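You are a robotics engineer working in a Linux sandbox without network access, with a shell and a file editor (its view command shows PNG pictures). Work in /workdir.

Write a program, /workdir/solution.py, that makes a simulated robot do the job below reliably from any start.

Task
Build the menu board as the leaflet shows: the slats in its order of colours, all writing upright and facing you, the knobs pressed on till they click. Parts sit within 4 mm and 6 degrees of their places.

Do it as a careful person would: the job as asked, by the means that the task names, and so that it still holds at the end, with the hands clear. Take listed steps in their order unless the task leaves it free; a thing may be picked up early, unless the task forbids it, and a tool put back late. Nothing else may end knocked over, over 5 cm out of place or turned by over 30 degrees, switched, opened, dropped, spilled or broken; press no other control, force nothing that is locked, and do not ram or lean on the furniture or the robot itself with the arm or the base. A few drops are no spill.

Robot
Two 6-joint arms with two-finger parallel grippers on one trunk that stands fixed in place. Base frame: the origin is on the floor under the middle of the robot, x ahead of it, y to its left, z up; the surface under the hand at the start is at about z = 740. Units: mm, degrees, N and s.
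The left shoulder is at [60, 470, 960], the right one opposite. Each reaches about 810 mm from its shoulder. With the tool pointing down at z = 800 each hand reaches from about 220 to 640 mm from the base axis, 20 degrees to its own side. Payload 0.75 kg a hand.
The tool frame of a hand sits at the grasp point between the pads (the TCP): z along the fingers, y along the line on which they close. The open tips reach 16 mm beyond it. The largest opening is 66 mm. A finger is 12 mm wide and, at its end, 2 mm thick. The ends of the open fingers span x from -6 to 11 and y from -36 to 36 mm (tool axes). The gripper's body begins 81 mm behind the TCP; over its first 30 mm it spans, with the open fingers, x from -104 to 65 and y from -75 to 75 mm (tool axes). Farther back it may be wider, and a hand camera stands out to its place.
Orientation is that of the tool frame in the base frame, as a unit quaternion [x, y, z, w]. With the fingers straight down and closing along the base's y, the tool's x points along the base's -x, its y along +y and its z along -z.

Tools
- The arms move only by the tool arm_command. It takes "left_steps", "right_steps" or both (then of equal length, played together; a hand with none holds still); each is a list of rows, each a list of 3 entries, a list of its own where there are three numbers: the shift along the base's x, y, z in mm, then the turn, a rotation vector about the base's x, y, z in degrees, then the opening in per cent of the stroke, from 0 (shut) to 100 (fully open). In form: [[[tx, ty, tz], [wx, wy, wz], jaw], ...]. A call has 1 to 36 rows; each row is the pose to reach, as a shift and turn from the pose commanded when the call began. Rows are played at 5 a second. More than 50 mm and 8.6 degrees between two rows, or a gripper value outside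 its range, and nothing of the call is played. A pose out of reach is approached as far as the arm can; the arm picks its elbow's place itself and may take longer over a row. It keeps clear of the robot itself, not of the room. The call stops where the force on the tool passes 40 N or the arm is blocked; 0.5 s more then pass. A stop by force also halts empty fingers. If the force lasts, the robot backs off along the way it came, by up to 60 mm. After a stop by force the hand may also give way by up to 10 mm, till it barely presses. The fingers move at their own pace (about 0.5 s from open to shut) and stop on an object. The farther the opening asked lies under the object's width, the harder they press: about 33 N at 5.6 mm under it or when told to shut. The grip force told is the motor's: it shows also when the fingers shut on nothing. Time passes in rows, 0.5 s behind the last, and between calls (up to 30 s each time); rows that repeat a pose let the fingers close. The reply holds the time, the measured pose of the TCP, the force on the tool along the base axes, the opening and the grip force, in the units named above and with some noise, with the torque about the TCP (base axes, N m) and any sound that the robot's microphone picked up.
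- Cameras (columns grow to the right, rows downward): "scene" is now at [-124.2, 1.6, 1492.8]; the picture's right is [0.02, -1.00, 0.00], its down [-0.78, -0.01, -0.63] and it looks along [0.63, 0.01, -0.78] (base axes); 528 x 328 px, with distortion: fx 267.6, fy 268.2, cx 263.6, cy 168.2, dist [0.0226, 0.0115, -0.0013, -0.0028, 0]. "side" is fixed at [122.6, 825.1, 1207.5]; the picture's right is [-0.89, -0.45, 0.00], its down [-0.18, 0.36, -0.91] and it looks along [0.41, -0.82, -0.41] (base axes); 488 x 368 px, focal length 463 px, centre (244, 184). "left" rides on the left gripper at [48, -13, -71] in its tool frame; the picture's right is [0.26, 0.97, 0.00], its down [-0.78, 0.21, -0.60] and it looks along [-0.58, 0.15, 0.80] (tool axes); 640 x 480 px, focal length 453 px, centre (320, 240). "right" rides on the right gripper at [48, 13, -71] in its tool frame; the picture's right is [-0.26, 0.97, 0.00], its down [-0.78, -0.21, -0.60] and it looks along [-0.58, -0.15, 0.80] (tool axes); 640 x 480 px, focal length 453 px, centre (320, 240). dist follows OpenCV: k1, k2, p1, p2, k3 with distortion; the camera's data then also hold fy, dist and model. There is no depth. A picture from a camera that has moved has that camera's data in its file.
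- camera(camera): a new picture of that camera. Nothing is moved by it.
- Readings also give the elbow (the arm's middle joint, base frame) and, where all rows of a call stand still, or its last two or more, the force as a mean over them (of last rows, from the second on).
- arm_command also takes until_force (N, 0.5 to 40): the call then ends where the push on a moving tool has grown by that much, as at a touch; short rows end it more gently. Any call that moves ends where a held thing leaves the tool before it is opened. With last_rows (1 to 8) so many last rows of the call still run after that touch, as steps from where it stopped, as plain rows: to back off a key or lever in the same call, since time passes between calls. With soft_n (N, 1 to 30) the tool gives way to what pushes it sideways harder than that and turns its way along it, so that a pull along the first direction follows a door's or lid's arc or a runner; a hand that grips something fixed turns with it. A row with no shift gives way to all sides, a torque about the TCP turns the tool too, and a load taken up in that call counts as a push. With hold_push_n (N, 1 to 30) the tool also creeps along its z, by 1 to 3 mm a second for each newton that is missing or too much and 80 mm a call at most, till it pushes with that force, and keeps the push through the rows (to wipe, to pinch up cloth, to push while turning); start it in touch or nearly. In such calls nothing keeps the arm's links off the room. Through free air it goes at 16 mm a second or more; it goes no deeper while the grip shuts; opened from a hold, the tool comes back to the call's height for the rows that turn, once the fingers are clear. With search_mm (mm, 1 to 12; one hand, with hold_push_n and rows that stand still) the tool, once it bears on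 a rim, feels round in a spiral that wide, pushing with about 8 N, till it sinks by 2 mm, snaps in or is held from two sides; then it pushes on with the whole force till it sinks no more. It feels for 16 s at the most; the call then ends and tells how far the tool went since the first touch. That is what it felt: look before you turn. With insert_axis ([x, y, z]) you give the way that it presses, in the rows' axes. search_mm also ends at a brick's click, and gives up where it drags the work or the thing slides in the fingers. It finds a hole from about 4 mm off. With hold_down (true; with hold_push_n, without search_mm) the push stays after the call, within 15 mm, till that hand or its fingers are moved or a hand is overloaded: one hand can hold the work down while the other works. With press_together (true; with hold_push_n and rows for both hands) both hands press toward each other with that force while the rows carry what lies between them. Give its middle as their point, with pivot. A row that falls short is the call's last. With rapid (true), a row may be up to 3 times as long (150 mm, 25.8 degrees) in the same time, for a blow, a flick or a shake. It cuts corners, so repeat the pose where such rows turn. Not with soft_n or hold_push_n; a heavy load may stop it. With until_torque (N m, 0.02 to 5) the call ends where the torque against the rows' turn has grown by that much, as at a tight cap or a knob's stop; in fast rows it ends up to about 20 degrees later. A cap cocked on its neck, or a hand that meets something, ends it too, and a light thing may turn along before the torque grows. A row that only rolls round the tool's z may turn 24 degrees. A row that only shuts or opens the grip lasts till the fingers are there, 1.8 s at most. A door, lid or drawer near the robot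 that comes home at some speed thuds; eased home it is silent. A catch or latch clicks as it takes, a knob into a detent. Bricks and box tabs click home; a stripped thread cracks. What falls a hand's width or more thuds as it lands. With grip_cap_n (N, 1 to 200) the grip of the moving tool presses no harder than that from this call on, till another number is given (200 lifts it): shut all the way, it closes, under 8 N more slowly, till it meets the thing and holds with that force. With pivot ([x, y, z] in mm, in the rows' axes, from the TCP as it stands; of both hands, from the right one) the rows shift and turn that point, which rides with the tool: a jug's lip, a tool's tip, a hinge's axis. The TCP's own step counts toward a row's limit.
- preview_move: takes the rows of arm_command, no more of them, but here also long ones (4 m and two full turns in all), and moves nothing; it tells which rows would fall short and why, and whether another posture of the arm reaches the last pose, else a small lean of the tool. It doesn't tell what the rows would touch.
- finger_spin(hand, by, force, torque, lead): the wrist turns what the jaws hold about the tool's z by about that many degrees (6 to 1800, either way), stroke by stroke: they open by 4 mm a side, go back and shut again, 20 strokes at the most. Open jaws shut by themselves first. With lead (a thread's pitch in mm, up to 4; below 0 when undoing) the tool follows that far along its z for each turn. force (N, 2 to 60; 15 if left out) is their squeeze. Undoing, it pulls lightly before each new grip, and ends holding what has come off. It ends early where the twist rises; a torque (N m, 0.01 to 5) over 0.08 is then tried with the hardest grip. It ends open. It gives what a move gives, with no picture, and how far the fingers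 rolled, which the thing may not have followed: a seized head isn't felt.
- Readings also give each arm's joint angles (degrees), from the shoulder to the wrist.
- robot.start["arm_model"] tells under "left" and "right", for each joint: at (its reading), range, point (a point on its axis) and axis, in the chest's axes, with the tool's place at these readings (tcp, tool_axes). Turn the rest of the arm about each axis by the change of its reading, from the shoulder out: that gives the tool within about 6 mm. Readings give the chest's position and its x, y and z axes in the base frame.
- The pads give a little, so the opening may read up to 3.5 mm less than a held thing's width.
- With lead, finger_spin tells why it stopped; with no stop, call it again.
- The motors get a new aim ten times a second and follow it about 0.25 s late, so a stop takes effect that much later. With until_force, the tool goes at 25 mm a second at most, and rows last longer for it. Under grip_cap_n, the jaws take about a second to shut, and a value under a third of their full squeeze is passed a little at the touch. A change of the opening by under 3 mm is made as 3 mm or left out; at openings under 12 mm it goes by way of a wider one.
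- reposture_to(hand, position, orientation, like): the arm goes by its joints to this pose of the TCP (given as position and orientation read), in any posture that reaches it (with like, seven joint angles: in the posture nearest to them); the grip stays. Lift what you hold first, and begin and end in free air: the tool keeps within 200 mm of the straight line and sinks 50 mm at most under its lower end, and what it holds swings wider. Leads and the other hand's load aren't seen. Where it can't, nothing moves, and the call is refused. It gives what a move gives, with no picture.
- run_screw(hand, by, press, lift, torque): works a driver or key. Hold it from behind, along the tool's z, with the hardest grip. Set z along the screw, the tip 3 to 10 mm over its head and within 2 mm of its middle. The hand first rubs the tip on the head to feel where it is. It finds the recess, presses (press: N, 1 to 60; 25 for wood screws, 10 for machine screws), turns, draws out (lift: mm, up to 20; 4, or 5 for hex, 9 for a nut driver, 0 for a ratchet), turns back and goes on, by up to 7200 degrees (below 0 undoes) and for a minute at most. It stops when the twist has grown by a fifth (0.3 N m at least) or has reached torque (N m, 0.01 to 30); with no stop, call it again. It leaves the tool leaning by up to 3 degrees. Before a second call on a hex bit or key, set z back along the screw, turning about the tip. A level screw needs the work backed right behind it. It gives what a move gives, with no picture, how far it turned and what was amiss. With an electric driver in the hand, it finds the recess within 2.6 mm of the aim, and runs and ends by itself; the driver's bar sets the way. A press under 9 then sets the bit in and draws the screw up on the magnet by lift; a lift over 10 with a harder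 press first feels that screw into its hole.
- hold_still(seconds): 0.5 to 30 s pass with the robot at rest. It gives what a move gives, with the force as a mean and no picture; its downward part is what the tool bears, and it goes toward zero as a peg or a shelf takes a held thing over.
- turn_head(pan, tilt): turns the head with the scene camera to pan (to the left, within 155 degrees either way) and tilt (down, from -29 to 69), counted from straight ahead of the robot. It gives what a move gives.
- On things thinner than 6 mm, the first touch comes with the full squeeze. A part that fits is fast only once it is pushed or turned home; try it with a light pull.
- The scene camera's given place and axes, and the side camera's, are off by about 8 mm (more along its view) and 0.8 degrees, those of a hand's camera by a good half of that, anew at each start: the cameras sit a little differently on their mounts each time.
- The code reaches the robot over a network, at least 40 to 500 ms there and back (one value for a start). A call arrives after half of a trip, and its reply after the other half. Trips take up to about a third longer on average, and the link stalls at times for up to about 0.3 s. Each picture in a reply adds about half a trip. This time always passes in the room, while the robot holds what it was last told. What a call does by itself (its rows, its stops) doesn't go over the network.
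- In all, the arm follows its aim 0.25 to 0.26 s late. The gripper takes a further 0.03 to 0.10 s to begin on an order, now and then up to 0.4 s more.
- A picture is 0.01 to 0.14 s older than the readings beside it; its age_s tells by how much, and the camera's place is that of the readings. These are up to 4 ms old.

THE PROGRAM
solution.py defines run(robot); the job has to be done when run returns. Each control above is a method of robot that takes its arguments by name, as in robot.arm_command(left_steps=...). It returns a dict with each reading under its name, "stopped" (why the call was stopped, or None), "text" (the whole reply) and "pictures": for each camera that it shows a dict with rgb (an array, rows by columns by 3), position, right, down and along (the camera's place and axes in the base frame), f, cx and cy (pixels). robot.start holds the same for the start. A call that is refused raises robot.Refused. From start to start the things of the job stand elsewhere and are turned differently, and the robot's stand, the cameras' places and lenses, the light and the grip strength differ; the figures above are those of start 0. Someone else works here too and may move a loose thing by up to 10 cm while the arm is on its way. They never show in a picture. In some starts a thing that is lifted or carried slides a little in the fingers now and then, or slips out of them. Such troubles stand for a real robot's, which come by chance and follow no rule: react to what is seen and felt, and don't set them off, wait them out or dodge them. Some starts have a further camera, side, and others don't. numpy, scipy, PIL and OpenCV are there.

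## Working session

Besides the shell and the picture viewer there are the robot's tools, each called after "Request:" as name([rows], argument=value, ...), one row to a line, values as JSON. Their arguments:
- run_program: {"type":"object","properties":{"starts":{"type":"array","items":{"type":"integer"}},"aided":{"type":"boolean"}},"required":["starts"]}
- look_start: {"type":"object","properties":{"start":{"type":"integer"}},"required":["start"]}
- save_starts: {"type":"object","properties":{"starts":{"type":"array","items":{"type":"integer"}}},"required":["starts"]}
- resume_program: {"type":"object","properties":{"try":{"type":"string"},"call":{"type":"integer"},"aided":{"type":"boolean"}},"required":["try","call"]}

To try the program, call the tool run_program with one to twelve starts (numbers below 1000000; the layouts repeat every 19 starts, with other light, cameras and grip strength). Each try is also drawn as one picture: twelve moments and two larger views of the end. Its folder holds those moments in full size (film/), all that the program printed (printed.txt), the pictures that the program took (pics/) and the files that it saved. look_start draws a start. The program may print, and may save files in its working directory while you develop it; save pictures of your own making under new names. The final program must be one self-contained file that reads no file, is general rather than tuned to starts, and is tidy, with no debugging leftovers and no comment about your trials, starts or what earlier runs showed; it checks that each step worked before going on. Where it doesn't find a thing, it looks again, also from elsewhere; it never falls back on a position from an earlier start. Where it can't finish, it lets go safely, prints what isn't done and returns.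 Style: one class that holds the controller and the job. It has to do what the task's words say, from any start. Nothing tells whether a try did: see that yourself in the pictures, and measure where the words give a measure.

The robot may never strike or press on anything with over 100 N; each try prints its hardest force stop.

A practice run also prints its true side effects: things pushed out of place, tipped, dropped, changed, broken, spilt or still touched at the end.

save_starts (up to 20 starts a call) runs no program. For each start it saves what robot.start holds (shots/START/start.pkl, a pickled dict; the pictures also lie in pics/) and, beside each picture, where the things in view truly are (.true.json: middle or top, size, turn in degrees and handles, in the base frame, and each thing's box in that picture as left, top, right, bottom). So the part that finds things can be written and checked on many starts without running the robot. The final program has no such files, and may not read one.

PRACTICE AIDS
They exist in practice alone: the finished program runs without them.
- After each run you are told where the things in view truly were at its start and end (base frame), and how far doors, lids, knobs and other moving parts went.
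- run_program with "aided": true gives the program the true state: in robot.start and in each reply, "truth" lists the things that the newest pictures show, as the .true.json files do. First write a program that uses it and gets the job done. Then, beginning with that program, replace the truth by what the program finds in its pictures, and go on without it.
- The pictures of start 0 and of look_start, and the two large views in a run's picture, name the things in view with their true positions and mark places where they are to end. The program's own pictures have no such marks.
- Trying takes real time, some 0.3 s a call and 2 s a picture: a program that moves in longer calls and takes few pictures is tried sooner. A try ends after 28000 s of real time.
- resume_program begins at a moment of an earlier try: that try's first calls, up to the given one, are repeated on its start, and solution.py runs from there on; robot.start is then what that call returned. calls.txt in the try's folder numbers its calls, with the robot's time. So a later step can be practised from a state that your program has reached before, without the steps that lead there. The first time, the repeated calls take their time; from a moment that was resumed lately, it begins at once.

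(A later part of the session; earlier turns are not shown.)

```bash
cd /workdir && cat src/b_est.py
```

```text
class MenuBoard:
    """The controller and the job."""

    def __init__(self, robot):
        self.robot = robot
        self.reading, self.heard = robot.start, ""
        self.x, self.P = np.zeros(0), np.zeros((0, 0))
        self.things, self.greys = [], {"scene": [], "left": [], "right": []}
        self.random = np.random.default_rng(0)
        self.scene = self.node("scene", None, np.eye(4), spread((6, 6, 12), 0.8))
        self.left, self.right = self.hands = [self.make_hand(name) for name in ("left", "right")]

    # ------------------------------------------------------------ estimates

    def node(self, kind, parent, pose, sigma, **more):
        """A frame that rides on `parent`, with its own errors among the filter's unknowns."""
        n = len(self.x)
        self.x, self.P = np.pad(self.x, (0, len(sigma))), np.pad(self.P, (0, len(sigma)))
        node = Record(kind=kind, parent=parent, pose=pose, slot=slice(n, len(self.x)), **more)
        self.loosen(node, sigma)
        return node

    def make_hand(self, name):
        shoulder = np.add(self.reading["chest position"], self.reading["arm_model"][name]["point"][1])
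        hand = Record(name=name, shoulder=frame(shoulder), side=1 if name == "right" else -1, load=None, visited=[], jaw=100.0)
        hand.floor = TABLE + 210  # it keeps above the tallest part until it has seen where it is
        hand.base = self.node("base", None, hand.shoulder, spread(5, (0.5, 0.5, 0.1)))
        joint_errors = np.r_[np.array([1.2, 1.2, 1.5, 3, 3, 3, 0.1, 2, 2, 4, 4, 1]) * DEG, 1.5, 1.5]
        hand.arm = self.node("arm", hand.base, None, joint_errors, hand=hand)
        hand.tool = self.node("tool", hand.arm, np.eye(4), self.WANDER, solids=[], hand=hand)
        mount = inv(self.read_pose(hand)) @ camera_frame(self.reading["pictures"][name])
        hand.camera = self.node("camera", hand.tool, mount, spread((4.5, 4.5, 7), 0.5))
        hand.command, hand.way = self.read_pose(hand), np.zeros(6)
        hand.drag = np.array([[0, -0.3, -0.5, 0, 0, 0], [0.25, 0.6, 0.45, 0.12, 0.1, 0.3], [0, -1, -0.3, -0.5, -0.5, 0]]).T * DEG
        hand.drag_doubt = np.array([np.diag(np.square([0.6, 0.12, 1.0]))] * 6)
        hand.q, hand.gap = self.read_joints(hand), self.reading[name + "_finger_gap"]
        return hand

    WANDER = spread(0.6, 0.13)

    def loosen(self, node, sigma, about=None):
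        """Adds doubt along and about the node's own axes, or those of the frame `about` in the room."""
        A = np.diag(sigma) if about is None else adjoint(inv(self.where(node)) @ about) * sigma
        self.P[node.slot, node.slot] += A @ A.T

    def attach(self, thing, parent, pose, sigma):
        """From now on the thing rides on `parent` (None: the room) at `pose`."""
        thing.parent, thing.pose = parent, pose
        self.x[thing.slot] = self.P[thing.slot] = self.P[:, thing.slot] = 0
        self.loosen(thing, sigma)

    def add(self, kind, parent, pose, sigma, paint=None):
        return self.node(kind, parent, pose, sigma, solids=shape(kind, paint), paint=paint, sure=False)

    def locate(self, node, x):
        """The node's frame in the room, and its twist per unknown."""
        if node is None:
            return np.eye(4), np.zeros((6, len(x)))
        T, J = self.locate(node.parent, x)
        error = x[node.slot]
        if node.kind == "arm":
            q = node.hand.q[None]
            levers = weight_levers(q + error[:6])[0]
            tool, points, axes = (value[0] for value in forward(q + error[:6] + error[6:12] * levers, error[12:]))
            twists = np.c_[np.cross(points, axes), axes]
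            lengths = np.c_[np.diff(points[1:4], axis=0) / FOREARM, np.zeros((2, 3))]
            J[:, node.slot] = adjoint(T) @ np.vstack([twists, twists * levers[:, None], lengths]).T
            return T @ tool, J
        T = T @ node.pose
        J[:, node.slot] = adjoint(T @ frame(error[:3]))
        return T @ frame(error[:3], rot(error[3:])), J

    def where(self, node):
        return self.locate(node, self.x)[0]

    def doubt(self, thing, other):
        """The largest standard deviation, in mm, of the thing's corners against another node."""
        (T, J), (_, K) = self.locate(thing, self.x), self.locate(other, self.x)
        corners = apply(T, corners_of(thing.solids))
        motion = np.concatenate([np.broadcast_to(np.eye(3), (len(corners), 3, 3)), np.cross(corners[:, None], np.eye(3))], 2)
        return np.sqrt(np.einsum("nij,jk,nik->ni", motion, (J - K) @ self.P @ (J - K).T, motion).max())

    def read_pose(self, hand):
        return frame(self.reading[hand.name + "_position"], Rotation.from_quat(self.reading[hand.name + "_orientation"]).as_matrix())

    def read_joints(self, hand):
        return inverse(inv(hand.shoulder) @ self.read_pose(hand)[None])[0]

    def moved_to(self, hand, q):
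        """Takes new joint readings. What the arm's model leaves unexplained fades with the way gone."""
        keep = np.exp(-0.02 - np.linalg.norm((q - hand.q) / (np.array([15, 15, 15, 40, 40, 40]) * DEG)))
        slot = hand.tool.slot
        self.x[slot] *= keep
        self.P[slot] *= keep
        self.P[:, slot] *= keep
        self.loosen(hand.tool, self.WANDER * np.sqrt(1 - keep ** 2))
        hand.q = q

    # ------------------------------------------------------------ seeing

    def picture(self, hand=None):
        """A new picture from a hand's camera or, with no hand, from the head's."""
        name = hand.name if hand else "scene"
        if hand:
            self.take_reading(self.robot.hold_still(seconds=0.5))
            hand.tool.solids = finger_shapes(hand.gap)
        data = self.robot.camera(camera=name)["pictures"][name]
        if not hand:
            self.scene.pose = camera_frame(data)
        camera = hand.camera if hand else self.scene
        view = Record(hand=hand, camera=camera, T=self.where(camera), size=data["rgb"].shape[1::-1], rgb=data["rgb"].astype(np.float32),
                      f=np.array([data["f"], data.get("fy", data["f"])]), centre=np.array([data["cx"], data["cy"]]) - 0.5, dist=data.get("dist"),
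                      spacing=6 if hand else 2.5, fingers=[hand.tool] if hand else [], matched={})
        self.greys[name].append(colour_cast(view))
        view.maps = paint_maps(view.rgb, np.median([grey for grey in self.greys[name] if np.isfinite(grey).all()] or [(0, 0)], axis=0))
        return view

    def expected_edges(self, view, things, x):
        """The outline points that these things should show, each in its thing's frame."""
        view.T = self.locate(view.camera, x)[0]
        everything = self.things + view.fingers
        frames = [self.locate(thing, x)[0] for thing in everything]
        placed = [(body, T) for thing, T in zip(everything, frames) for body in thing.solids]
        owners = np.array([k for k, thing in enumerate(everything) for _ in thing.solids], int)
        wanted = np.array([things.index(thing) if thing in things else -1 for thing in everything], int)
        edges = outline(view, placed, view.spacing)
        owner = owners[edges.solid]
        edges.owner = wanted[owner]
        edges.local = np.einsum("nj,nji->ni", edges.points - np.array(frames)[owner, :3, 3], np.array(frames)[owner, :3, :3])
        return some(edges, (edges.owner >= 0) & ~self.hidden_by_robot(view, edges.points))

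    def hidden_by_robot(self, view, points):
        balls = [self.arm_balls(hand, hand.q[None])[0] for hand in self.hands if hand is not view.hand]
        eye = view.T[:3, 3]
        stand = cast(eye, points - eye, [(self.STAND, np.eye(4))])[0] < 1
        return stand | behind_balls(eye, points, np.vstack(balls) + (0, 0, 0, 2.5), 150)

    def predict(self, view, things, edges, x):
        """The outline points' pixels, and how they move per unknown, (n, 2, unknowns)."""
        view.T, camera = self.locate(view.camera, x)
        px, motion = np.zeros((len(edges.owner), 2)), np.zeros((len(edges.owner), 2, len(x)))
        for k in np.unique(edges.owner):
            T, J = self.locate(things[k], x)
            points = apply(T, edges.local[edges.owner == k])
            px[edges.owner == k], motion[edges.owner == k] = project(view, points)[0], pixel_motion(view, points) @ (J - camera)
        return px, motion

    def line_up(self, view, things, edges):
        """A first guess for the unknowns: the best contrast on a grid along the three most doubtful directions."""
        edges = some(edges, slice(None, None, len(edges.owner) // 120 + 1))
        px, motion = self.predict(view, things, edges, self.x)
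        A = np.einsum("ni,nij->nj", edges.normal, motion)
        power, modes = np.linalg.eigh(A @ self.P @ A.T)
        directions = self.P @ A.T @ modes[:, -3:] / np.sqrt(np.maximum(power[-3:], 1e-9))
        pixels = np.sqrt(np.maximum(power[-3:], 0) / len(A))
        step = max(view.spacing / 2, np.prod(6 * pixels + 1) ** (1 / 3) / 32)
        trials = np.array(list(itertools.product(*(np.linspace(-3, 3, 2 * int(3 * p / step) + 1) * (3 * p > step) for p in pixels))))
        trials = trials[(trials ** 2).sum(1) < 14]
        moved = px.astype(np.float32) + (trials @ (motion @ directions).reshape(-1, 3).T).reshape(len(trials), -1, 2).astype(np.float32)
        score = contrast(view, edges, moved, 1.2 * step).mean(1) - 0.004 * (trials ** 2).sum(1)
        return self.x + directions @ trials[score.argmax()]

    def match(self, view, things):
        """Fits the things' outlines to the picture, and learns from those that then lie on their edges."""
        edges = self.expected_edges(view, things, self.x)
        if len(edges.owner) < 10:
            return
        x, trusted = self.line_up(view, things, edges), np.ones(len(things), bool)
        for stage, reach in enumerate((12, 9, 6, 4, 3, 3, 3)):
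            if stage in (0, 3):
                edges = self.expected_edges(view, things, x)
                if len(edges.owner) < 10:
                    return
            px, motion = self.predict(view, things, edges, x)
            A = np.einsum("ni,nij->nj", edges.normal, motion)
            noise = np.hypot(0.4, 0.15 * view.f[0] / edges.depth)
            reach = max(3, reach * view.spacing / 6)
            offset = edge_offsets(view, edges, px, np.minimum(reach, 3 + 3 * np.sqrt(((A @ self.P) * A).sum(1))))
            count = np.bincount(edges.owner, minlength=len(things))
            if stage == 5:
                good = np.bincount(edges.owner, np.abs(offset) < 0.3 + 2 * noise, len(things))
                trusted = (good >= 10) & (good >= 0.6 * count)
                view.matched.update({thing: (good[k], count[k], trusted[k]) for k, thing in enumerate(things)})
            use = ~np.isnan(offset) & trusted[edges.owner]
            A, share, scale = A[use], np.minimum(1, 30 / count[edges.owner[use]]), np.maximum(noise[use], (reach - 2) / 3)
            target = offset[use] + A @ (x - self.x)
            for _ in range(3):
                weight = share / scale ** 2 / (1 + ((target - A @ (x - self.x)) / (1.5 * scale)) ** 2)
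                P = np.linalg.solve(np.eye(len(x)) + self.P @ (A.T * weight) @ A, self.P)
                x = self.x + P @ (A.T @ (weight * target))
        self.x, self.P = x, (P + P.T) / 2
        view.T = self.where(view.camera)

    def saw(self, view, thing):
        return view.matched.get(thing, (0, 0, False))[2]

    def study(self, view):
        """Matches all things in the picture together, then singly those that didn't fit."""
        self.match(view, self.things)
        for thing in self.things:
            if view.matched.get(thing, (0, 11))[1] > 10 and not self.saw(view, thing):
                self.match(view, [thing])
        return view
```

```bash
cd /workdir && cat src/c_find.py
```

```text
    # ------------------------------------------------------------ finding

    def make_things(self):
        """Everything that the job needs. A thing joins self.things when it has been found."""
        def loose(kind):
            return self.add(kind, None, frame(TABLE * Z) @ turn(Z, -np.pi / 2) @ standing(kind), spread(0, 0), TINTED)
        self.leaflet, self.foot, self.rail = (loose(kind) for kind in ("leaflet", "foot", "rail"))
        self.knobs = [loose("knob") for _ in HOLES]
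        self.racks = {kind: loose(kind + " rack") for kind in ("dish", "post", "price")}
        self.posts = [self.add("post", self.racks["post"], frame((0, y, 99)), spread((1, 1, 0.1), (0.3, 0.3, 1.5))) for y in (-80, 0, 80)]
        self.slats = [self.add(kind, self.racks[kind], frame((0, y, 21)), spread((2, 0.7, 0.2), (0.7, 0.1, 0.5)), TINTED)
                      for kind in ("dish", "price") for y in SLOTS]
        self.loose = [self.leaflet, *self.racks.values(), self.foot, self.rail, *self.knobs]
        self.unsearched, self.order, self.fitted, self.clicked = np.ones(len(self.PATCHES)), None, [], []

    def group(self, thing):
        """The thing and what it holds."""
        return [thing] + [part for part in (*self.posts, *self.slats, self.rail, *self.knobs) if part.parent is thing]

    def forget(self, thing):
        for member in self.group(thing):
            self.things.remove(member)
            member.sure = False

    def placed(self, things):
        return [(body, T) for thing, T in zip(things, map(self.where, things)) for body in thing.solids]

    def shown(self, view, points, reach=1.0):
        """Which points lie in the picture with nothing before them."""
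        eye, shown = view.T[:3, 3], in_picture(view, *project(view, points))
        shown[shown] = cast(eye, points[shown] - eye, self.placed(self.things + view.fingers))[0] > reach
        shown[shown] = ~self.hidden_by_robot(view, points[shown])
        return shown

    def find(self, thing, view, spots):
        """Searches the picture for a thing that stands on one of these spots."""
        group, rest, small = self.group(thing), standing(thing.kind), thing.kind == "knob"
        placed = [(body, rest @ inv(self.where(thing)) @ T) for body, T in self.placed(group)]
        spots = spots[self.shown(view, spots + rest[:3, 3])]
        if len(spots):
            paint = pixels_at(view, cv2.dilate(view.maps[DARK if small else TINTED], np.ones((3 if small else int(3 * view.spacing),) * 2)), spots + rest[:3, 3])
            spots = spots[paint - (np.quantile(paint, 0.3) if small else 0) > 0.6]
        if not len(spots):
            return False
        swing = {"knob": 0, "leaflet": 30, "foot": 90, "rail": 90}.get(thing.kind, 60)
        turns = heading(self.where(thing)) + np.arange(-swing, swing + 1, 6) * DEG
        scores, guesses = scan(view, placed, spots, turns, 6), [(0, None)]
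        for _ in range(7):
            i, k = np.unravel_index(scores.argmax(), scores.shape)
            near, fine = spots[i] + grid(range(-8, 9, 2), range(-8, 9, 2), 0), turns[k] + np.arange(-4.5, -4 if small else 5, 1.5) * DEG
            score = scan(view, placed, near, fine, 2.5)
            T = frame(near[score.max(1).argmax()], rot(fine[score.max(0).argmax()] * Z))
            if self.shown(view, apply(T @ rest, [0 * Z]), 1.01).all():
                guesses.append((score.max(), T))
            scores[np.linalg.norm(spots - spots[i], axis=1) < 25] = -1
        score, T = max(guesses, key=lambda guess: guess[0])
        print("GUESS", thing.kind, np.sort(np.round([g[0] for g in guesses], 2))[::-1][:4], score and T[:2, 3], score and round(heading(T) / DEG))
        if score < (0.88 if small else 0.55):
            return False
        self.attach(thing, None, T @ rest, spread(0, 0))
        self.loosen(thing, spread((60, 60, 0.1), (0.05, 0.05, 0.1 if small else 12)), T)
        if thing is self.leaflet:
            self.loosen(thing, spread((0, 0, 3), (2, 0.3, 0)))
        self.things += group
        edges = self.expected_edges(view, group, self.x)
        A = np.einsum("ni,nij->nj", edges.normal, self.predict(view, group, edges, self.x)[1])
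        self.P = np.linalg.solve(np.eye(len(self.x)) + self.P @ A.T @ A * (view.spacing * len(A) + 1) ** -1 * 8, self.P)
        return True

    def tell_ends(self, thing, view):
        """Turns the estimate of the foot or the rail round if its middle hole shows on the other side."""
        T, top = self.where(thing), STANDS[thing.kind] + 0.1
        spots = [apply(T, grid((x - 2, x, x + 2), (-2, 0, 2), top)) for x in (HOLES[1], -HOLES[1])]
        if self.saw(view, thing) and self.shown(view, np.vstack(spots), 0.995).all():
            here, there = (pixels_at(view, view.maps[DARK], points).mean() for points in spots)
            if there > here + 0.4:
                half, slot = np.array([-1, -1, 1, -1, -1, 1]), thing.slot
                thing.pose = thing.pose @ turn(Z, np.pi)
                self.x[slot] *= half
                self.P[slot] *= half[:, None]
                self.P[:, slot] *= half
            return abs(there - here) > 0.4
        return False

    def colours_at(self, view, patches):
        """The slats' four colours in the order that best explains four patches of points, and its lead over the next best."""
        strength = np.array([pixels_at(view, view.maps, points).sum(1) / max(len(points), 5) for points in patches])
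        second, best = sorted((strength[range(4), order].sum(), order) for order in itertools.permutations(COLOURS))[-2:]
        return best[1], best[0] - second[0]

    def tell_colours(self, rack, view):
        slats = self.group(rack)[1:]
        patches = [apply(self.where(slat), np.linspace(-0.9, 0.9, 15)[:, None] * slat.solids[0].half * X + 14 * Z) for slat in slats]
        order, lead = self.colours_at(view, [points[self.shown(view, points, 0.97)] for points in patches])
        print("COLOURS", order, round(lead, 2))
        for thing, paint in zip([rack] + slats, (WOOD, *order)) if lead > 0.8 else ():
            thing.paint, thing.solids = paint, shape(thing.kind, paint)
        return lead > 0.8

    def read_leaflet(self, view):
        bands = [apply(self.where(self.leaflet), band) for band in BANDS]
        self.order, lead = self.colours_at(view, [points[self.shown(view, points, 0.98)] for points in bands])
        print("ORDER", self.order, round(lead, 2))
        return lead > 0.7

    def confirm(self, thing, view):
        """Whether a hand's picture bears a find out, and shows what else has to be known of it."""
        if thing.kind == "post rack":
            for member in self.group(thing):
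                member.sure = member.sure or self.saw(view, member)
            return all(member.sure for member in self.group(thing)[1:] or [thing])
        if not self.saw(view, thing):
            return False
        if thing is self.leaflet:
            return self.read_leaflet(view)
        if thing.kind in ("foot", "rail") and len(self.group(thing)) == 1:
            return self.tell_ends(thing, view)
        return thing.kind not in ("dish rack", "price rack") or thing.paint == WOOD or self.tell_colours(thing, view)

    def landmarks(self, thing):
        """The points of a thing that a good view shows."""
        if thing is self.leaflet:
            return apply(self.where(thing), [*BANDS[0][::5], *BANDS[3][::5], (-90, -1, 0), (0, -1, 0), (90, -1, 0)])
        points = corners_of(thing.solids)[1::2]
        return apply(self.where(thing), np.vstack([points, [(x, 0, points[0, 2]) for x in (-45, 45)]]) if thing.kind in ("foot", "rail") else points)

    def view_of(self, points, distance, hands=None, margin=25, low=40):
        """Brings a free hand's camera to where it sees the points, and studies its picture."""
        for hand in hands or sorted(self.hands, key=lambda hand: np.linalg.norm(hand.shoulder[:3, 3] - points.mean(0))):
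            self.park(self.other(hand))
            for q in itertools.chain.from_iterable(self.viewpoints(hand, points, distance * k, margin, low)[:2] for k in (1, 1.4, 1.9)):
                try:
                    path = self.route(hand, q, margin)
                except Failed:
                    continue
                self.follow(hand, path[(len(path) - 1) % 3::3])
                hand.visited.append(q)
                view = self.picture(hand)
                if len(hand.visited) < 3:
                    self.match(view, view.fingers)
                return self.study(view)
        return self.study(self.picture())

    def take_in(self, view):
        """Looks in a picture for all that is missing, and confirms earlier finds."""
        for thing in self.loose:
            if thing not in self.things and self.find(thing, view, self.SPOTS) and view.hand:
                self.match(view, self.group(thing))
            if thing in self.things and view.hand and not thing.sure:
                thing.sure = self.confirm(thing, view)
        self.unsearched[self.shown(view, self.PATCHES)] *= 0.05 if view.hand else 0.2

    SPOTS, PATCHES = grid(range(170, 880, 6), range(-590, 560, 6)), grid(range(200, 720, 20), range(-560, 520, 20), TABLE + 13)

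    def take_stock(self):
        """Looks on, from elsewhere each time, till every loose thing has been found and confirmed."""
        misses = dict.fromkeys(self.loose, 0)
        for _ in range(30):
            doubtful = next((thing for thing in self.loose if thing in self.things and not thing.sure), None)
            if doubtful:
                view = self.view_of(self.landmarks(doubtful), 170 if doubtful.kind == "knob" else 280)
                self.take_in(view)
                misses[doubtful] += 1
                if not doubtful.sure and misses[doubtful] % (1 if doubtful.kind == "knob" else 3) == 0:
                    self.forget(doubtful)
                    self.take_in(view)
            elif all(thing.sure for thing in self.loose):
                return
            else:
                near = cdist(self.PATCHES, self.PATCHES) < 110
                weight = self.unsearched * (self.room_at(self.PATCHES, self.things) > 8)
                chosen = near[(near @ weight).argmax()]
                self.unsearched[chosen] *= 0.6
                self.take_in(self.view_of(self.PATCHES[chosen & (weight >= weight[chosen].mean())], 300, low=55))
        raise Failed("not found: " + ", ".join(thing.kind for thing in self.loose if not thing.sure))

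    def survey(self):
        """Finds everything from the head, then views it with each hand from several sides, which also calibrates the arms."""
        for hand in self.hands:
            self.take_command(hand)
            self.match(self.picture(hand), [hand.tool])
        for hand in self.hands:
            self.park(hand)
        self.take_in(self.picture())
        for hand in self.hands:
            for k in range(6):
                large = [thing for thing in (*self.racks.values(), self.foot, self.rail) if thing in self.things]
                large.sort(key=lambda thing: hand.side * self.where(thing)[1, 3])
                if k >= 2 and self.racks["post"] in self.things:
                    hand.floor = TABLE
                points = self.landmarks(large[k % min(len(large), 3)]) if large else self.PATCHES[self.PATCHES[:, 1] * hand.side < 0]
                self.take_in(self.view_of(points, 350 if k < 2 else 260, [hand], 30, 55 if k < 2 else 45))
        self.take_stock()
        for hand in self.hands:
            hand.floor = TABLE
        self.front = min(apply(self.where(thing), corners_of(thing.solids))[:, 0].min() for thing in self.loose)  # the table reaches at least this near
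```

```bash
cd /workdir && cat src/d_move.py
```

```text
    # ------------------------------------------------------------ planning

    def other(self, hand):
        return self.left if hand is self.right else self.right

    def joints(self, hand, T):
        """The joint readings at which the tool truly is at the frames T."""
        error, wander = self.x[hand.arm.slot], self.x[hand.tool.slot]
        q = inverse(inv(self.where(hand.base)) @ T @ inv(frame(wander[:3], rot(wander[3:]))), error[12:])
        true = q - error[:6] - error[6:12] * weight_levers(q)
        true[q[:, 2] < CROOK + 0.05, 2] = 0
        return true

    def arm_balls(self, hand, q, gap=None):
        """Balls round the gripper, the forearm and the upper arm, for joint readings (n, 6)."""
        error, base = self.x[hand.arm.slot], self.where(hand.base)
        tool, points, _ = forward(q + error[:6] + error[6:12] * weight_levers(q + error[:6]), error[12:])
        shoulder, elbow, wrist = np.moveaxis(apply(base, points[:, 1:4]), 1, 0)
        links = np.concatenate([np.linspace(shoulder, elbow, 6, axis=1), np.linspace(elbow, wrist, 9, axis=1)], 1)
        gripper = carried(base @ tool, gripper_balls(hand.gap if gap is None else gap, hand.side))
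        return np.concatenate([gripper, np.pad(links, ((0, 0), (0, 0), (0, 1)), constant_values=42)], 1)

    def room_at(self, centres, things, radii=0.0):
        """How far (at most 60 mm) balls are from the nearest of the things."""
        gaps = np.full(len(centres), 60.0) + radii
        for thing in things:
            local, corners = apply(inv(self.where(thing)), centres), corners_of(thing.solids)
            near = np.flatnonzero(np.maximum(corners[0] - local, local - corners[-1]).max(1) < gaps)
            for body in thing.solids if len(near) else ():
                outside = np.abs(local[near] - body.middle) - body.half
                gaps[near] = np.minimum(gaps[near], np.linalg.norm(np.maximum(outside, 0), axis=1) + np.minimum(outside.max(1), 0))
        return gaps - radii

    def clearance(self, hand, q, gap=None, ignore=(), laden=True, alone=False):
        """The room in mm (at most 60) that is left round the arm and its load, for joint readings (n, 6)."""
        balls = self.arm_balls(hand, q, gap)
        own = np.linalg.norm(balls[:, :-15, None, :3] - balls[:, None, -9:-2, :3], axis=-1) - balls[:, :-15, None, 3]
        room = np.where(own.min((1, 2)) < 32, -1.0, 60.0)
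        if hand.load and laden:
            error = self.x[hand.arm.slot]
            tool = self.where(hand.base) @ forward(q + error[:6] + error[6:12] * weight_levers(q + error[:6]), error[12:])[0]
            balls = np.concatenate([carried(tool @ inv(self.where(hand.tool)) @ self.where(hand.load), thing_balls(hand.load.solids)), balls], 1)
        centres, radii = balls[:, :-15, :3], balls[0, :-15, 3]
        stand = (np.abs(centres - self.STAND.middle) - self.STAND.half).max(-1)
        room = np.minimum(room, (np.minimum(stand, np.minimum(centres[..., 2] - hand.floor, centres[..., 1] - self.WALL)) - radii).min(1))
        centres, radii = balls[..., :3].reshape(-1, 3), balls[..., 3].ravel()
        gaps = self.room_at(centres, [thing for thing in self.things if thing is not hand.load and thing not in ignore], radii)
        if not alone:
            theirs = self.arm_balls(self.other(hand), self.other(hand).q[None])[0]
            theirs, big = theirs[theirs[:, 3] > 7], radii > 7
            gaps[big] = np.minimum(gaps[big], (cdist(centres[big], theirs[:, :3]) - theirs[:, 3]).min(1) - radii[big] - 35)
        return np.minimum(room, gaps.reshape(len(q), -1).min(1))

    STAND, WALL = box((-300, 175), (-700, 700), (0, 840), PLAIN), -635.0

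    def route(self, hand, goal, margin):
        """Joint readings on a free way to `goal`. Near its ends the way may be as narrow as they are."""
        ends = np.array([hand.q, goal])
        narrow = self.clearance(hand, ends) - 2

        def free(q):
            away = cdist(q * SWEEP, ends * SWEEP)
            return (self.clearance(hand, q) >= np.minimum((narrow + 0.12 * away).min(1), margin)) & ((slack(q) > 0) | (away.min(1) < 60))

        def line(a, b):
            return np.linspace(a, b, int(np.linalg.norm((b - a) * SWEEP) / 16) + 2)

        if free(line(*ends)).all():
            return line(*ends)[1:]
        tools = hand.shoulder @ forward(ends)[0]
        for count in (60, 250):
            raised = [inverse(inv(hand.shoulder) @ frame(height * Z) @ tools) for height in (25, 50, 90, 150, 220)]
            scattered = ends[0] + self.random.uniform(-0.1, 1.1, (count, 1)) * (ends[1] - ends[0]) + self.random.normal(
                (0, -0.25, 0, 0, 0, 0), np.array([0.2, 0.25, 0.3, 0.25, 0.3, 0.3]) * (count / 60) ** 0.4, (count, 6))
            nodes = np.vstack(raised + [scattered])
            nodes = np.vstack([ends, nodes[free(nodes)]])
            cost, checked = cdist(nodes * SWEEP, nodes * SWEEP) ** 1.05 + 15, {}
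            while len(checked) < 2 * count:
                distance, before = dijkstra(cost, indices=0, return_predecessors=True)
                if np.isinf(distance[1]):
                    break
                way = [1]
                while way[0]:
                    way.insert(0, before[way[0]])
                for a, b in zip(way, way[1:]):
                    if (a, b) not in checked:
                        checked[a, b] = free(line(nodes[a], nodes[b])).all()
                    if not checked[a, b]:
                        cost[a, b] = cost[b, a] = 0
                        break
                else:
                    return np.vstack([line(nodes[a], nodes[b])[1:] for a, b in zip(way, way[1:])])
        raise Failed(f"the {hand.name} arm finds no free way")

    def viewpoints(self, hand, points, distance, margin, low):
        """Joint readings from which the hand's camera sees the points well, best first, unlike its last ones."""
        n = 5000
        bearing, rise = self.random.uniform(-np.pi, np.pi, n), np.arcsin(self.random.uniform(np.sin(low * DEG), 1, n))
        R = rot(np.outer(bearing, Z)) @ rot(np.outer(np.pi / 2 + rise, Y)) @ rot(np.outer(self.random.uniform(-np.pi, np.pi, n), Z))
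        far = distance * self.random.uniform(0.9, 1.4, n)
        cameras = frame(points.mean(0) - far[:, None] * (R @ (0, -0.2, 0.98)), R)
        mount = inv(self.where(hand.tool)) @ self.where(hand.camera)
        q = self.joints(hand, cameras @ inv(mount))
        q, cameras, far = (value[slack(q) > 4 * DEG] for value in (q, cameras, far))
        local = apply(inv(cameras), points)
        fingers = carried(inv(mount), gripper_balls(hand.gap, hand.side))
        shown = (np.abs(local[..., :2]) < local[..., 2:] * (0.64, 0.47)).all(-1) & ~behind_balls(0 * Z, local, fingers[fingers[:, 2] > 25] + (0, 0, 0, 1))
        cost = 0.5 * far / distance + np.linalg.norm((q - hand.q) * SWEEP, axis=1) / 4000
        for earlier in hand.visited[-5:]:
            cost += np.exp(-np.linalg.norm(q - earlier, axis=1) ** 2 / (45 * DEG) ** 2)
        best = np.argsort(cost - 2 * shown.mean(1))[:150]
        best = best[self.clearance(hand, q[best]) > margin][:50] if len(best) else best
        placed = self.placed(self.things)
        theirs = self.arm_balls(self.other(hand), self.other(hand).q[None])[0]
        for k in best:
            eye = cameras[k, :3, 3]
            shown[k] &= (cast(eye, points - eye, placed)[0] > 1 - 25 / far[k]) & ~behind_balls(eye, points, theirs, 100)
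        return q[sorted((k for k in best if shown[k].any()), key=lambda k: cost[k] - 2 * shown[k].mean())]

    # ------------------------------------------------------------ moving

    def take_reading(self, reply):
        self.reading = reply
        self.heard += "".join(sound for sound in ("snap", "click") if sound in reply["text"])
        for hand in self.hands:
            self.moved_to(hand, self.read_joints(hand))
            hand.gap = reply[hand.name + "_finger_gap"]

    def send(self, hand, frames, **options):
        """Plays commanded tool frames, one to a row."""
        rows = [hand.command]
        for T in frames:
            distance, angle = apart(rows[-1], T)
            rows += list(between(rows[-1], T, np.linspace(0, 1, int(max(distance / 45, angle / (8 * DEG))) + 2)[1:]))
        for first in range(1, len(rows), 36):
            steps = [[(T - hand.command)[:3, 3].tolist(), (rotvec(T[:3, :3] @ hand.command[:3, :3].T) / DEG).tolist(), hand.jaw] for T in rows[first:first + 36]]
            self.take_reading(self.robot.arm_command(**{hand.name + "_steps": steps}, **options))
            hand.command = rows[first + len(steps) - 1]
            if self.reading["stopped"]:
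                hand.command = self.read_pose(hand)
                raise Failed(f"the {hand.name} arm was stopped: {self.reading['stopped']}")

    def take_command(self, hand):
        """Raises the hand a little by a move to a stated pose, so that its commanded pose is known."""
        hand.command = frame(20 * Z) @ self.read_pose(hand)
        self.take_reading(self.robot.reposture_to(hand=hand.name, position=hand.command[:3, 3].tolist(),
                                                  orientation=Rotation.from_matrix(hand.command[:3, :3]).as_quat().tolist()))

    def drag_terms(self, q, way):
        """Each joint trails its command by an offset, by friction against its way, and by its sag."""
        return np.stack([np.ones(6), way, weight_levers(q[None])[0]], 1)

    def follow(self, hand, path, learn=True):
        """Moves through the joint readings `path`, commanding each joint ahead by what it trails."""
        commands, last, driven = [], hand.q, np.zeros(6, bool)
        for q in path:
            moving = np.abs(q - last) > 0.07 * DEG
            hand.way, last, driven = np.where(moving, np.sign(q - last), hand.way), np.where(moving, q, last), driven | moving
            commands.append(last + (self.drag_terms(q, hand.way) * hand.drag).sum(1))
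        self.send(hand, hand.shoulder @ forward(np.array(commands + commands[-1:]))[0])
        for j, terms in enumerate(self.drag_terms(hand.q, hand.way) if learn else ()):
            doubt = hand.drag_doubt[j]
            doubt += np.diag(np.square([0.05, 0.02, 0.02]))
            gain = doubt @ terms / (terms @ doubt @ terms + (0.15 if driven[j] else 0.4) ** 2)
            hand.drag[j] += gain * np.clip(last[j] - hand.q[j], -2 * DEG, 2 * DEG)
            doubt -= np.outer(gain, terms @ doubt)

    def inch(self, hand, point, shift, yaw=0.0):
        """Shifts a point that rides on the tool a little, by the elbow and the wrist alone, which move the finest."""
        _, points, axes = (value[0] for value in forward(hand.q[None] + self.x[hand.arm.slot][:6]))
        motion = np.c_[np.cross(axes, point - apply(self.where(hand.base), points)), axes[:, 2]]
        change = np.r_[0, 0, np.linalg.solve(motion[2:].T, np.r_[shift, yaw])]
        way = np.where(np.abs(change) > 0.04 * DEG, np.sign(change), hand.way) * (0, 0, 1, 1, 1, 1)
        q = inverse(inv(hand.shoulder) @ hand.command[None]) + change + (way - hand.way) * hand.drag[:, 1] * (1, 1, 0.7, 0.7, 0.7, 0.7)
        hand.way = way
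        self.send(hand, hand.shoulder @ forward(q)[0])

    def travel(self, hand, goal, margin=22):
        path = self.route(hand, goal, margin)
        self.follow(hand, path[(len(path) - 1) % 3::3])

    def glide(self, hand, T, step=12, **options):
        """Moves the tool straight to where it truly is at T."""
        now = self.where(hand.tool)
        distance, angle = apart(now, T)
        path = self.joints(hand, between(now, T, np.linspace(0, 1, int(max(distance, 200 * angle) / step) + 2)[1:]))
        if slack(path).min() < -3 * DEG:
            raise Failed(f"the {hand.name} arm can't reach")
        self.follow(hand, path, **options)

    def set_gap(self, hand, gap, **options):
        hand.jaw = float(np.clip(gap / 0.66, 0, 100))
        self.send(hand, [hand.command] * 4, **options)
```

```bash
cd /workdir && cat src/e_hand.py
```

```text
    # ------------------------------------------------------------ handling

    def look(self, hand=None):
        return self.study(self.picture(hand))

    def park(self, hand):
        if np.abs(hand.q - PARKED).max() > 6 * DEG:
            self.travel(hand, PARKED)

    def way_to_move(self, thing, goals, entry, spare):
        """The best plan, or None, to take the thing to one of the frames `goals`, which it enters from `entry` mm above,
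        with `spare` mm of room and as many degrees left to the joints."""
        pads, price, width = holds(thing.kind)
        start, grips, slat = self.where(thing), pads @ frame(np.negative(PADS)), thing in self.slats
        heights = np.linspace(entry + (55 if slat else 30), 0, 24 if slat else 4)
        needed = heights > entry - 32 if slat else heights >= 0
        options = []
        for hand in self.hands:
            over = self.joints(hand, (frame(np.outer(heights[needed][[0, -1]], Z))[:, None, None] @ goals[:, None] @ grips).reshape(-1, 4, 4))
            over = over.reshape(2, len(goals), -1, 6)
            for skew in {"post": [0], "rail": range(-16, 17, 4)}.get(thing.kind, range(-8, 9, 4)):
                takes = start @ pads @ turn(X, skew * DEG) @ frame(np.negative(PADS))
                q = np.array([self.joints(hand, frame(lift * Z) @ takes) for lift in (0, 45)])
                cost = (strain(q).sum(0) + strain(over).sum(0)) / 4 + 3 * abs(skew) + 50 * (1 + grips[:, 2, 2]) + price
                options += [(cost[k, i], hand, k, i, takes[i], q[:, i]) for k, i in np.argwhere(np.minimum(slack(q).min(0), slack(over).min(0)) > spare * DEG)]
        best, at_goal, at_start = None, {}, {}
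        for cost, hand, k, i, take, q in sorted(options, key=lambda option: option[0])[:600]:
            if best and cost > best.cost:
                break
            if q.tobytes() not in at_start:
                at_start[q.tobytes()] = self.clearance(hand, q, width + 18, laden=False, alone=True).min()
            room_at_start = at_start[q.tobytes()]
            if room_at_start > spare and (hand, k, i) not in at_goal:
                column = self.joints(hand, frame(np.outer(heights, Z)) @ goals[k] @ grips[i])
                room = self.clearance(hand, column, width + 9, [thing], laden=False, alone=True)
                at_goal[hand, k, i] = np.minimum.accumulate(np.where(slack(column) > 0, room, 0))
            if room_at_start > spare and at_goal[hand, k, i][needed][-1] > 3:
                low = heights[at_goal[hand, k, i] > 3][-1]
                cost += 0.5 * low + 1.5 * max(7 - room_at_start, 0)
                if not best or cost < best.cost:
                    best = Record(cost=cost, thing=thing, hand=hand, goal=goals[k], grip=grips[i], take=inv(start) @ take,
                                  width=width, entry=entry, top=heights[0], low=low)
        return best

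    def close_on(self, hand, thing, grip, width, opening):
        """Brings the open hand down on the thing, looking on the way, and shuts it."""
        self.park(self.other(hand))
        self.set_gap(hand, opening)
        hover = 85 if thing.kind == "post" else 55
        self.travel(hand, self.joints(hand, (frame(hover * Z) @ self.where(thing) @ grip)[None])[0], 15)
        self.loosen(thing, spread((1.5, 1.5, 0), (0, 0, 0.7)))
        for height in (hover - 28, 11):
            if not self.saw(self.look(hand), thing):
                raise Failed(f"the {thing.kind} isn't where it was")
            self.glide(hand, frame(height * Z) @ self.where(thing) @ grip)
        self.glide(hand, self.where(thing) @ grip, learn=thing is not self.foot)
        self.set_gap(hand, 0)
        if not -3.5 < hand.gap - width < 2:
            raise Failed(f"the fingers missed the {thing.kind}")

    def take(self, plan):
        """Closes the hand on the thing and lifts it."""
        hand, thing = plan.hand, plan.thing
        self.close_on(hand, thing, plan.take, plan.width, plan.width + 18)
        tool = self.where(hand.tool)
        self.attach(thing, hand.tool, self.squared(inv(tool) @ self.where(thing), plan.grip), spread(0.2, 0.2))
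        self.loosen(thing, spread((1, 0.2, 1), (0.2, 1, 0.3)), tool @ frame(PADS))
        hand.load = thing
        self.glide(hand, frame(45 * Z) @ tool, learn=False)
        self.check_load(hand)

    @staticmethod
    def squared(pose, grip):
        """The pose in the hand that a thing at `pose` takes once the flat pads have centred it."""
        error = frame(np.negative(PADS)) @ pose @ grip @ frame(PADS)
        return frame(PADS) @ frame(error[:3, 3] * (1, 0, 1), rot(rotvec(error[:3, :3]) * Y)) @ frame(np.negative(PADS)) @ inv(grip)

    def check_load(self, hand):
        """Looks how the thing sits in the fingers now."""
        view = self.picture(hand)
        for slide, pivot in ((0.4, 0.7), (3, 4), (7, 10)):
            self.loosen(hand.load, spread((slide, 0.05, slide), (0.05, pivot, 0.05)), self.where(hand.tool) @ frame(PADS))
            if self.saw(self.study(view), hand.load):
                return
        raise Failed(f"the {hand.load.kind} isn't seen in the hand")

    def carry_to(self, hand, T):
        """The tool's frame that brings its load to T."""
        return T @ inv(self.where(hand.load)) @ self.where(hand.tool)

    def feel_way(self, hand, goal, entry, aside):
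        """Sinks the load in small steps, kept over its seat; tells whether it went past the rim."""
        thing, bottom = hand.load, frame(BOTTOM[hand.load.kind] * Z)
        rim = (goal @ bottom)[:3, 3] + (*aside, entry)
        ordered = (self.where(thing) @ bottom)[2, 3] - rim[2]
        for _ in range(16):
            T = self.where(thing) @ bottom
            error = T[:3, 3] - rim
            if error[2] < -3.5 or (ordered < -6 and error[2] < -2.2):
                return True
            if ordered < -7:
                break
            step = 0.6 if 1 < error[2] < 4.5 and np.hypot(*error[:2]) > 0.7 else 2.2
            yaw = 0.0 if thing.kind == "knob" else wrap(heading(goal) - heading(T))
            self.inch(hand, T[:3, 3], (*(-0.65 * error[:2]), -step), 0.6 * yaw)
            ordered = min(ordered, max(error[2], 0) + 2) - step if error[2] > 1.5 else ordered - step
        return False

    def seat(self, plan, place):
        """Brings the load over its place on the foot and lowers it in, trying a little aside where it meets the rim."""
        hand, thing = plan.hand, plan.thing

        def over(height):
            return self.carry_to(hand, frame(height * Z) @ self.where(self.foot) @ place)
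        self.travel(hand, self.joints(hand, over(plan.top)[None])[0], 15)
        self.check_load(hand)
        for attempt in range(14):
            if thing in self.slats and attempt == 0:
                self.glide(hand, over(plan.entry + 43))
            self.glide(hand, over(plan.entry + 16))
            self.check_load(hand)
            self.glide(hand, over(plan.entry + 8))
            aside = self.where(self.foot)[:2, :2] @ (0.6 * np.sqrt(attempt) * np.array([1.3 * np.cos(2.6 * attempt), 0.8 * np.sin(2.6 * attempt)]))
            if self.feel_way(hand, self.where(self.foot) @ place, plan.entry, aside):
                self.check_load(hand)
                T = inv(self.where(self.foot) @ place) @ self.where(thing)
                if T[2, 2] > np.cos(2.5 * DEG) and T[2, 3] < plan.entry - 1.5:
                    self.glide(hand, over(plan.low or -3), step=5, learn=False)
                    return
            self.glide(hand, frame(22 * Z) @ self.where(hand.tool), learn=False)
            self.check_load(hand)
        raise Failed(f"the {thing.kind} doesn't go in")

    def let_go(self, plan, parent, pose, sigma):
        hand = plan.hand
        self.set_gap(hand, plan.width + 9)
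        self.attach(hand.load, parent, pose, sigma)
        hand.load = None
        self.glide(hand, frame(max(plan.top - plan.low, 80 if plan.thing.kind == "post" else 45) * Z) @ self.where(hand.tool), learn=False)

    def sight(self, thing, hand):
        """Looks at a thing from where the hand is, then from elsewhere; tells whether it was seen where it is thought to be."""
        if self.saw(self.look(hand), thing):
            return True
        return any(self.saw(self.view_of(apply(self.where(thing), corners_of(thing.solids)), 200, low=25), thing) for _ in range(2))

    def fit(self, plan):
        """Takes a part to its place on the foot, and sees that it sits there."""
        thing, place = plan.thing, inv(self.where(self.foot)) @ plan.goal
        self.take(plan)
        self.seat(plan, place)
        self.let_go(plan, self.foot, place, spread((0.6, 0.5, 3), (0.3, 0.7, 1.5 if thing.kind == "post" else 0.2)))
        if not self.sight(thing, plan.hand) or np.abs(self.x[thing.slot][:3]).max() > 3:
            raise Failed(f"the {thing.kind} doesn't sit in its place")
        self.attach(thing, self.foot, place, spread((0.5, 0.4, 0.2), (0.15, 0.15, 1.5 if thing.kind == "post" else 0.2)))
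        self.fitted.append(thing)

    def lay_aside(self, plan):
        """Takes a part to a free spot of the table."""
        hand, thing = plan.hand, plan.thing
        self.take(plan)
        self.travel(hand, self.joints(hand, self.carry_to(hand, frame(plan.top * Z) @ plan.goal)[None])[0], 15)
        self.check_load(hand)
        for height in (10, -2):
            self.glide(hand, self.carry_to(hand, frame(height * Z) @ plan.goal), step=5, learn=height > 0)
        T = self.where(thing)
        self.let_go(plan, None, on_table(T[0, 3], T[1, 3], heading(T), STANDS[thing.kind]), spread((3, 3, 0.1), (0.05, 0.05, 2 * (thing is self.rail))))
        if not self.sight(thing, hand):
            raise Failed(f"the {thing.kind} isn't where it was put")

    def press(self, knob):
        """Pushes on a knob with shut fingertips, harder step by step, till it clicks."""
        pads = fan((0, 0, 12.6), range(0, 360, 15), range(-40, 41, 10))
        corner = np.c_[TIPS[0] - 5 * np.sign(pads[:, 2, 0].round(3)), np.tile(TIPS[1:], (len(pads), 1))]
        tools, options = pads @ frame(-corner), []
        for hand in self.hands:
            q = np.array([self.joints(hand, frame(height * Z) @ self.where(knob) @ tools) for height in (-10, 40)])
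            free = (slack(q).min(0) > 2 * DEG) & (self.clearance(hand, q[1], 0, alone=True) > 15)
            options += [(strain(q[:, i]).mean() + 150 * (1 + tools[i, 2, 2]), hand, tools[i], corner[i]) for i in np.flatnonzero(free)]
        if not options:
            raise Failed("no hand can press the knob")
        _, hand, tool, tip = min(options, key=lambda option: option[0])
        self.park(self.other(hand))
        self.set_gap(hand, 0)
        self.travel(hand, self.joints(hand, (frame(35 * Z) @ self.where(knob) @ tool)[None])[0], 15)
        self.look(hand)
        for height in (10, 1):
            self.glide(hand, frame(height * Z) @ self.where(knob) @ tool, step=5, learn=height > 5)
        touch, commands, self.heard = self.where(hand.tool), [], ""
        while not self.heard and len(commands) < 16 and np.linalg.norm(self.reading[hand.name + "_ft_force"]) < 37:
            now = self.where(hand.tool)
            error = (apply(now, [tip]) - apply(touch, [tip]))[0]
            commands.append(hand.command)
            about = frame(apply(hand.command, [tip])[0])
            self.send(hand, [frame((-0.8 * error[0], -0.8 * error[1], -4)) @ about @ frame(R=rot(0.6 * rotvec(touch[:3, :3] @ now[:3, :3].T))) @ inv(about) @ hand.command] * 3)
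            print("   press", len(commands), error, self.reading[hand.name + "_ft_force"], self.heard)
        self.send(hand, commands[::-1])
        self.glide(hand, frame(40 * Z) @ touch, learn=False)
        if not self.heard:
            raise Failed("a knob didn't click")
        self.clicked.append(knob)
```

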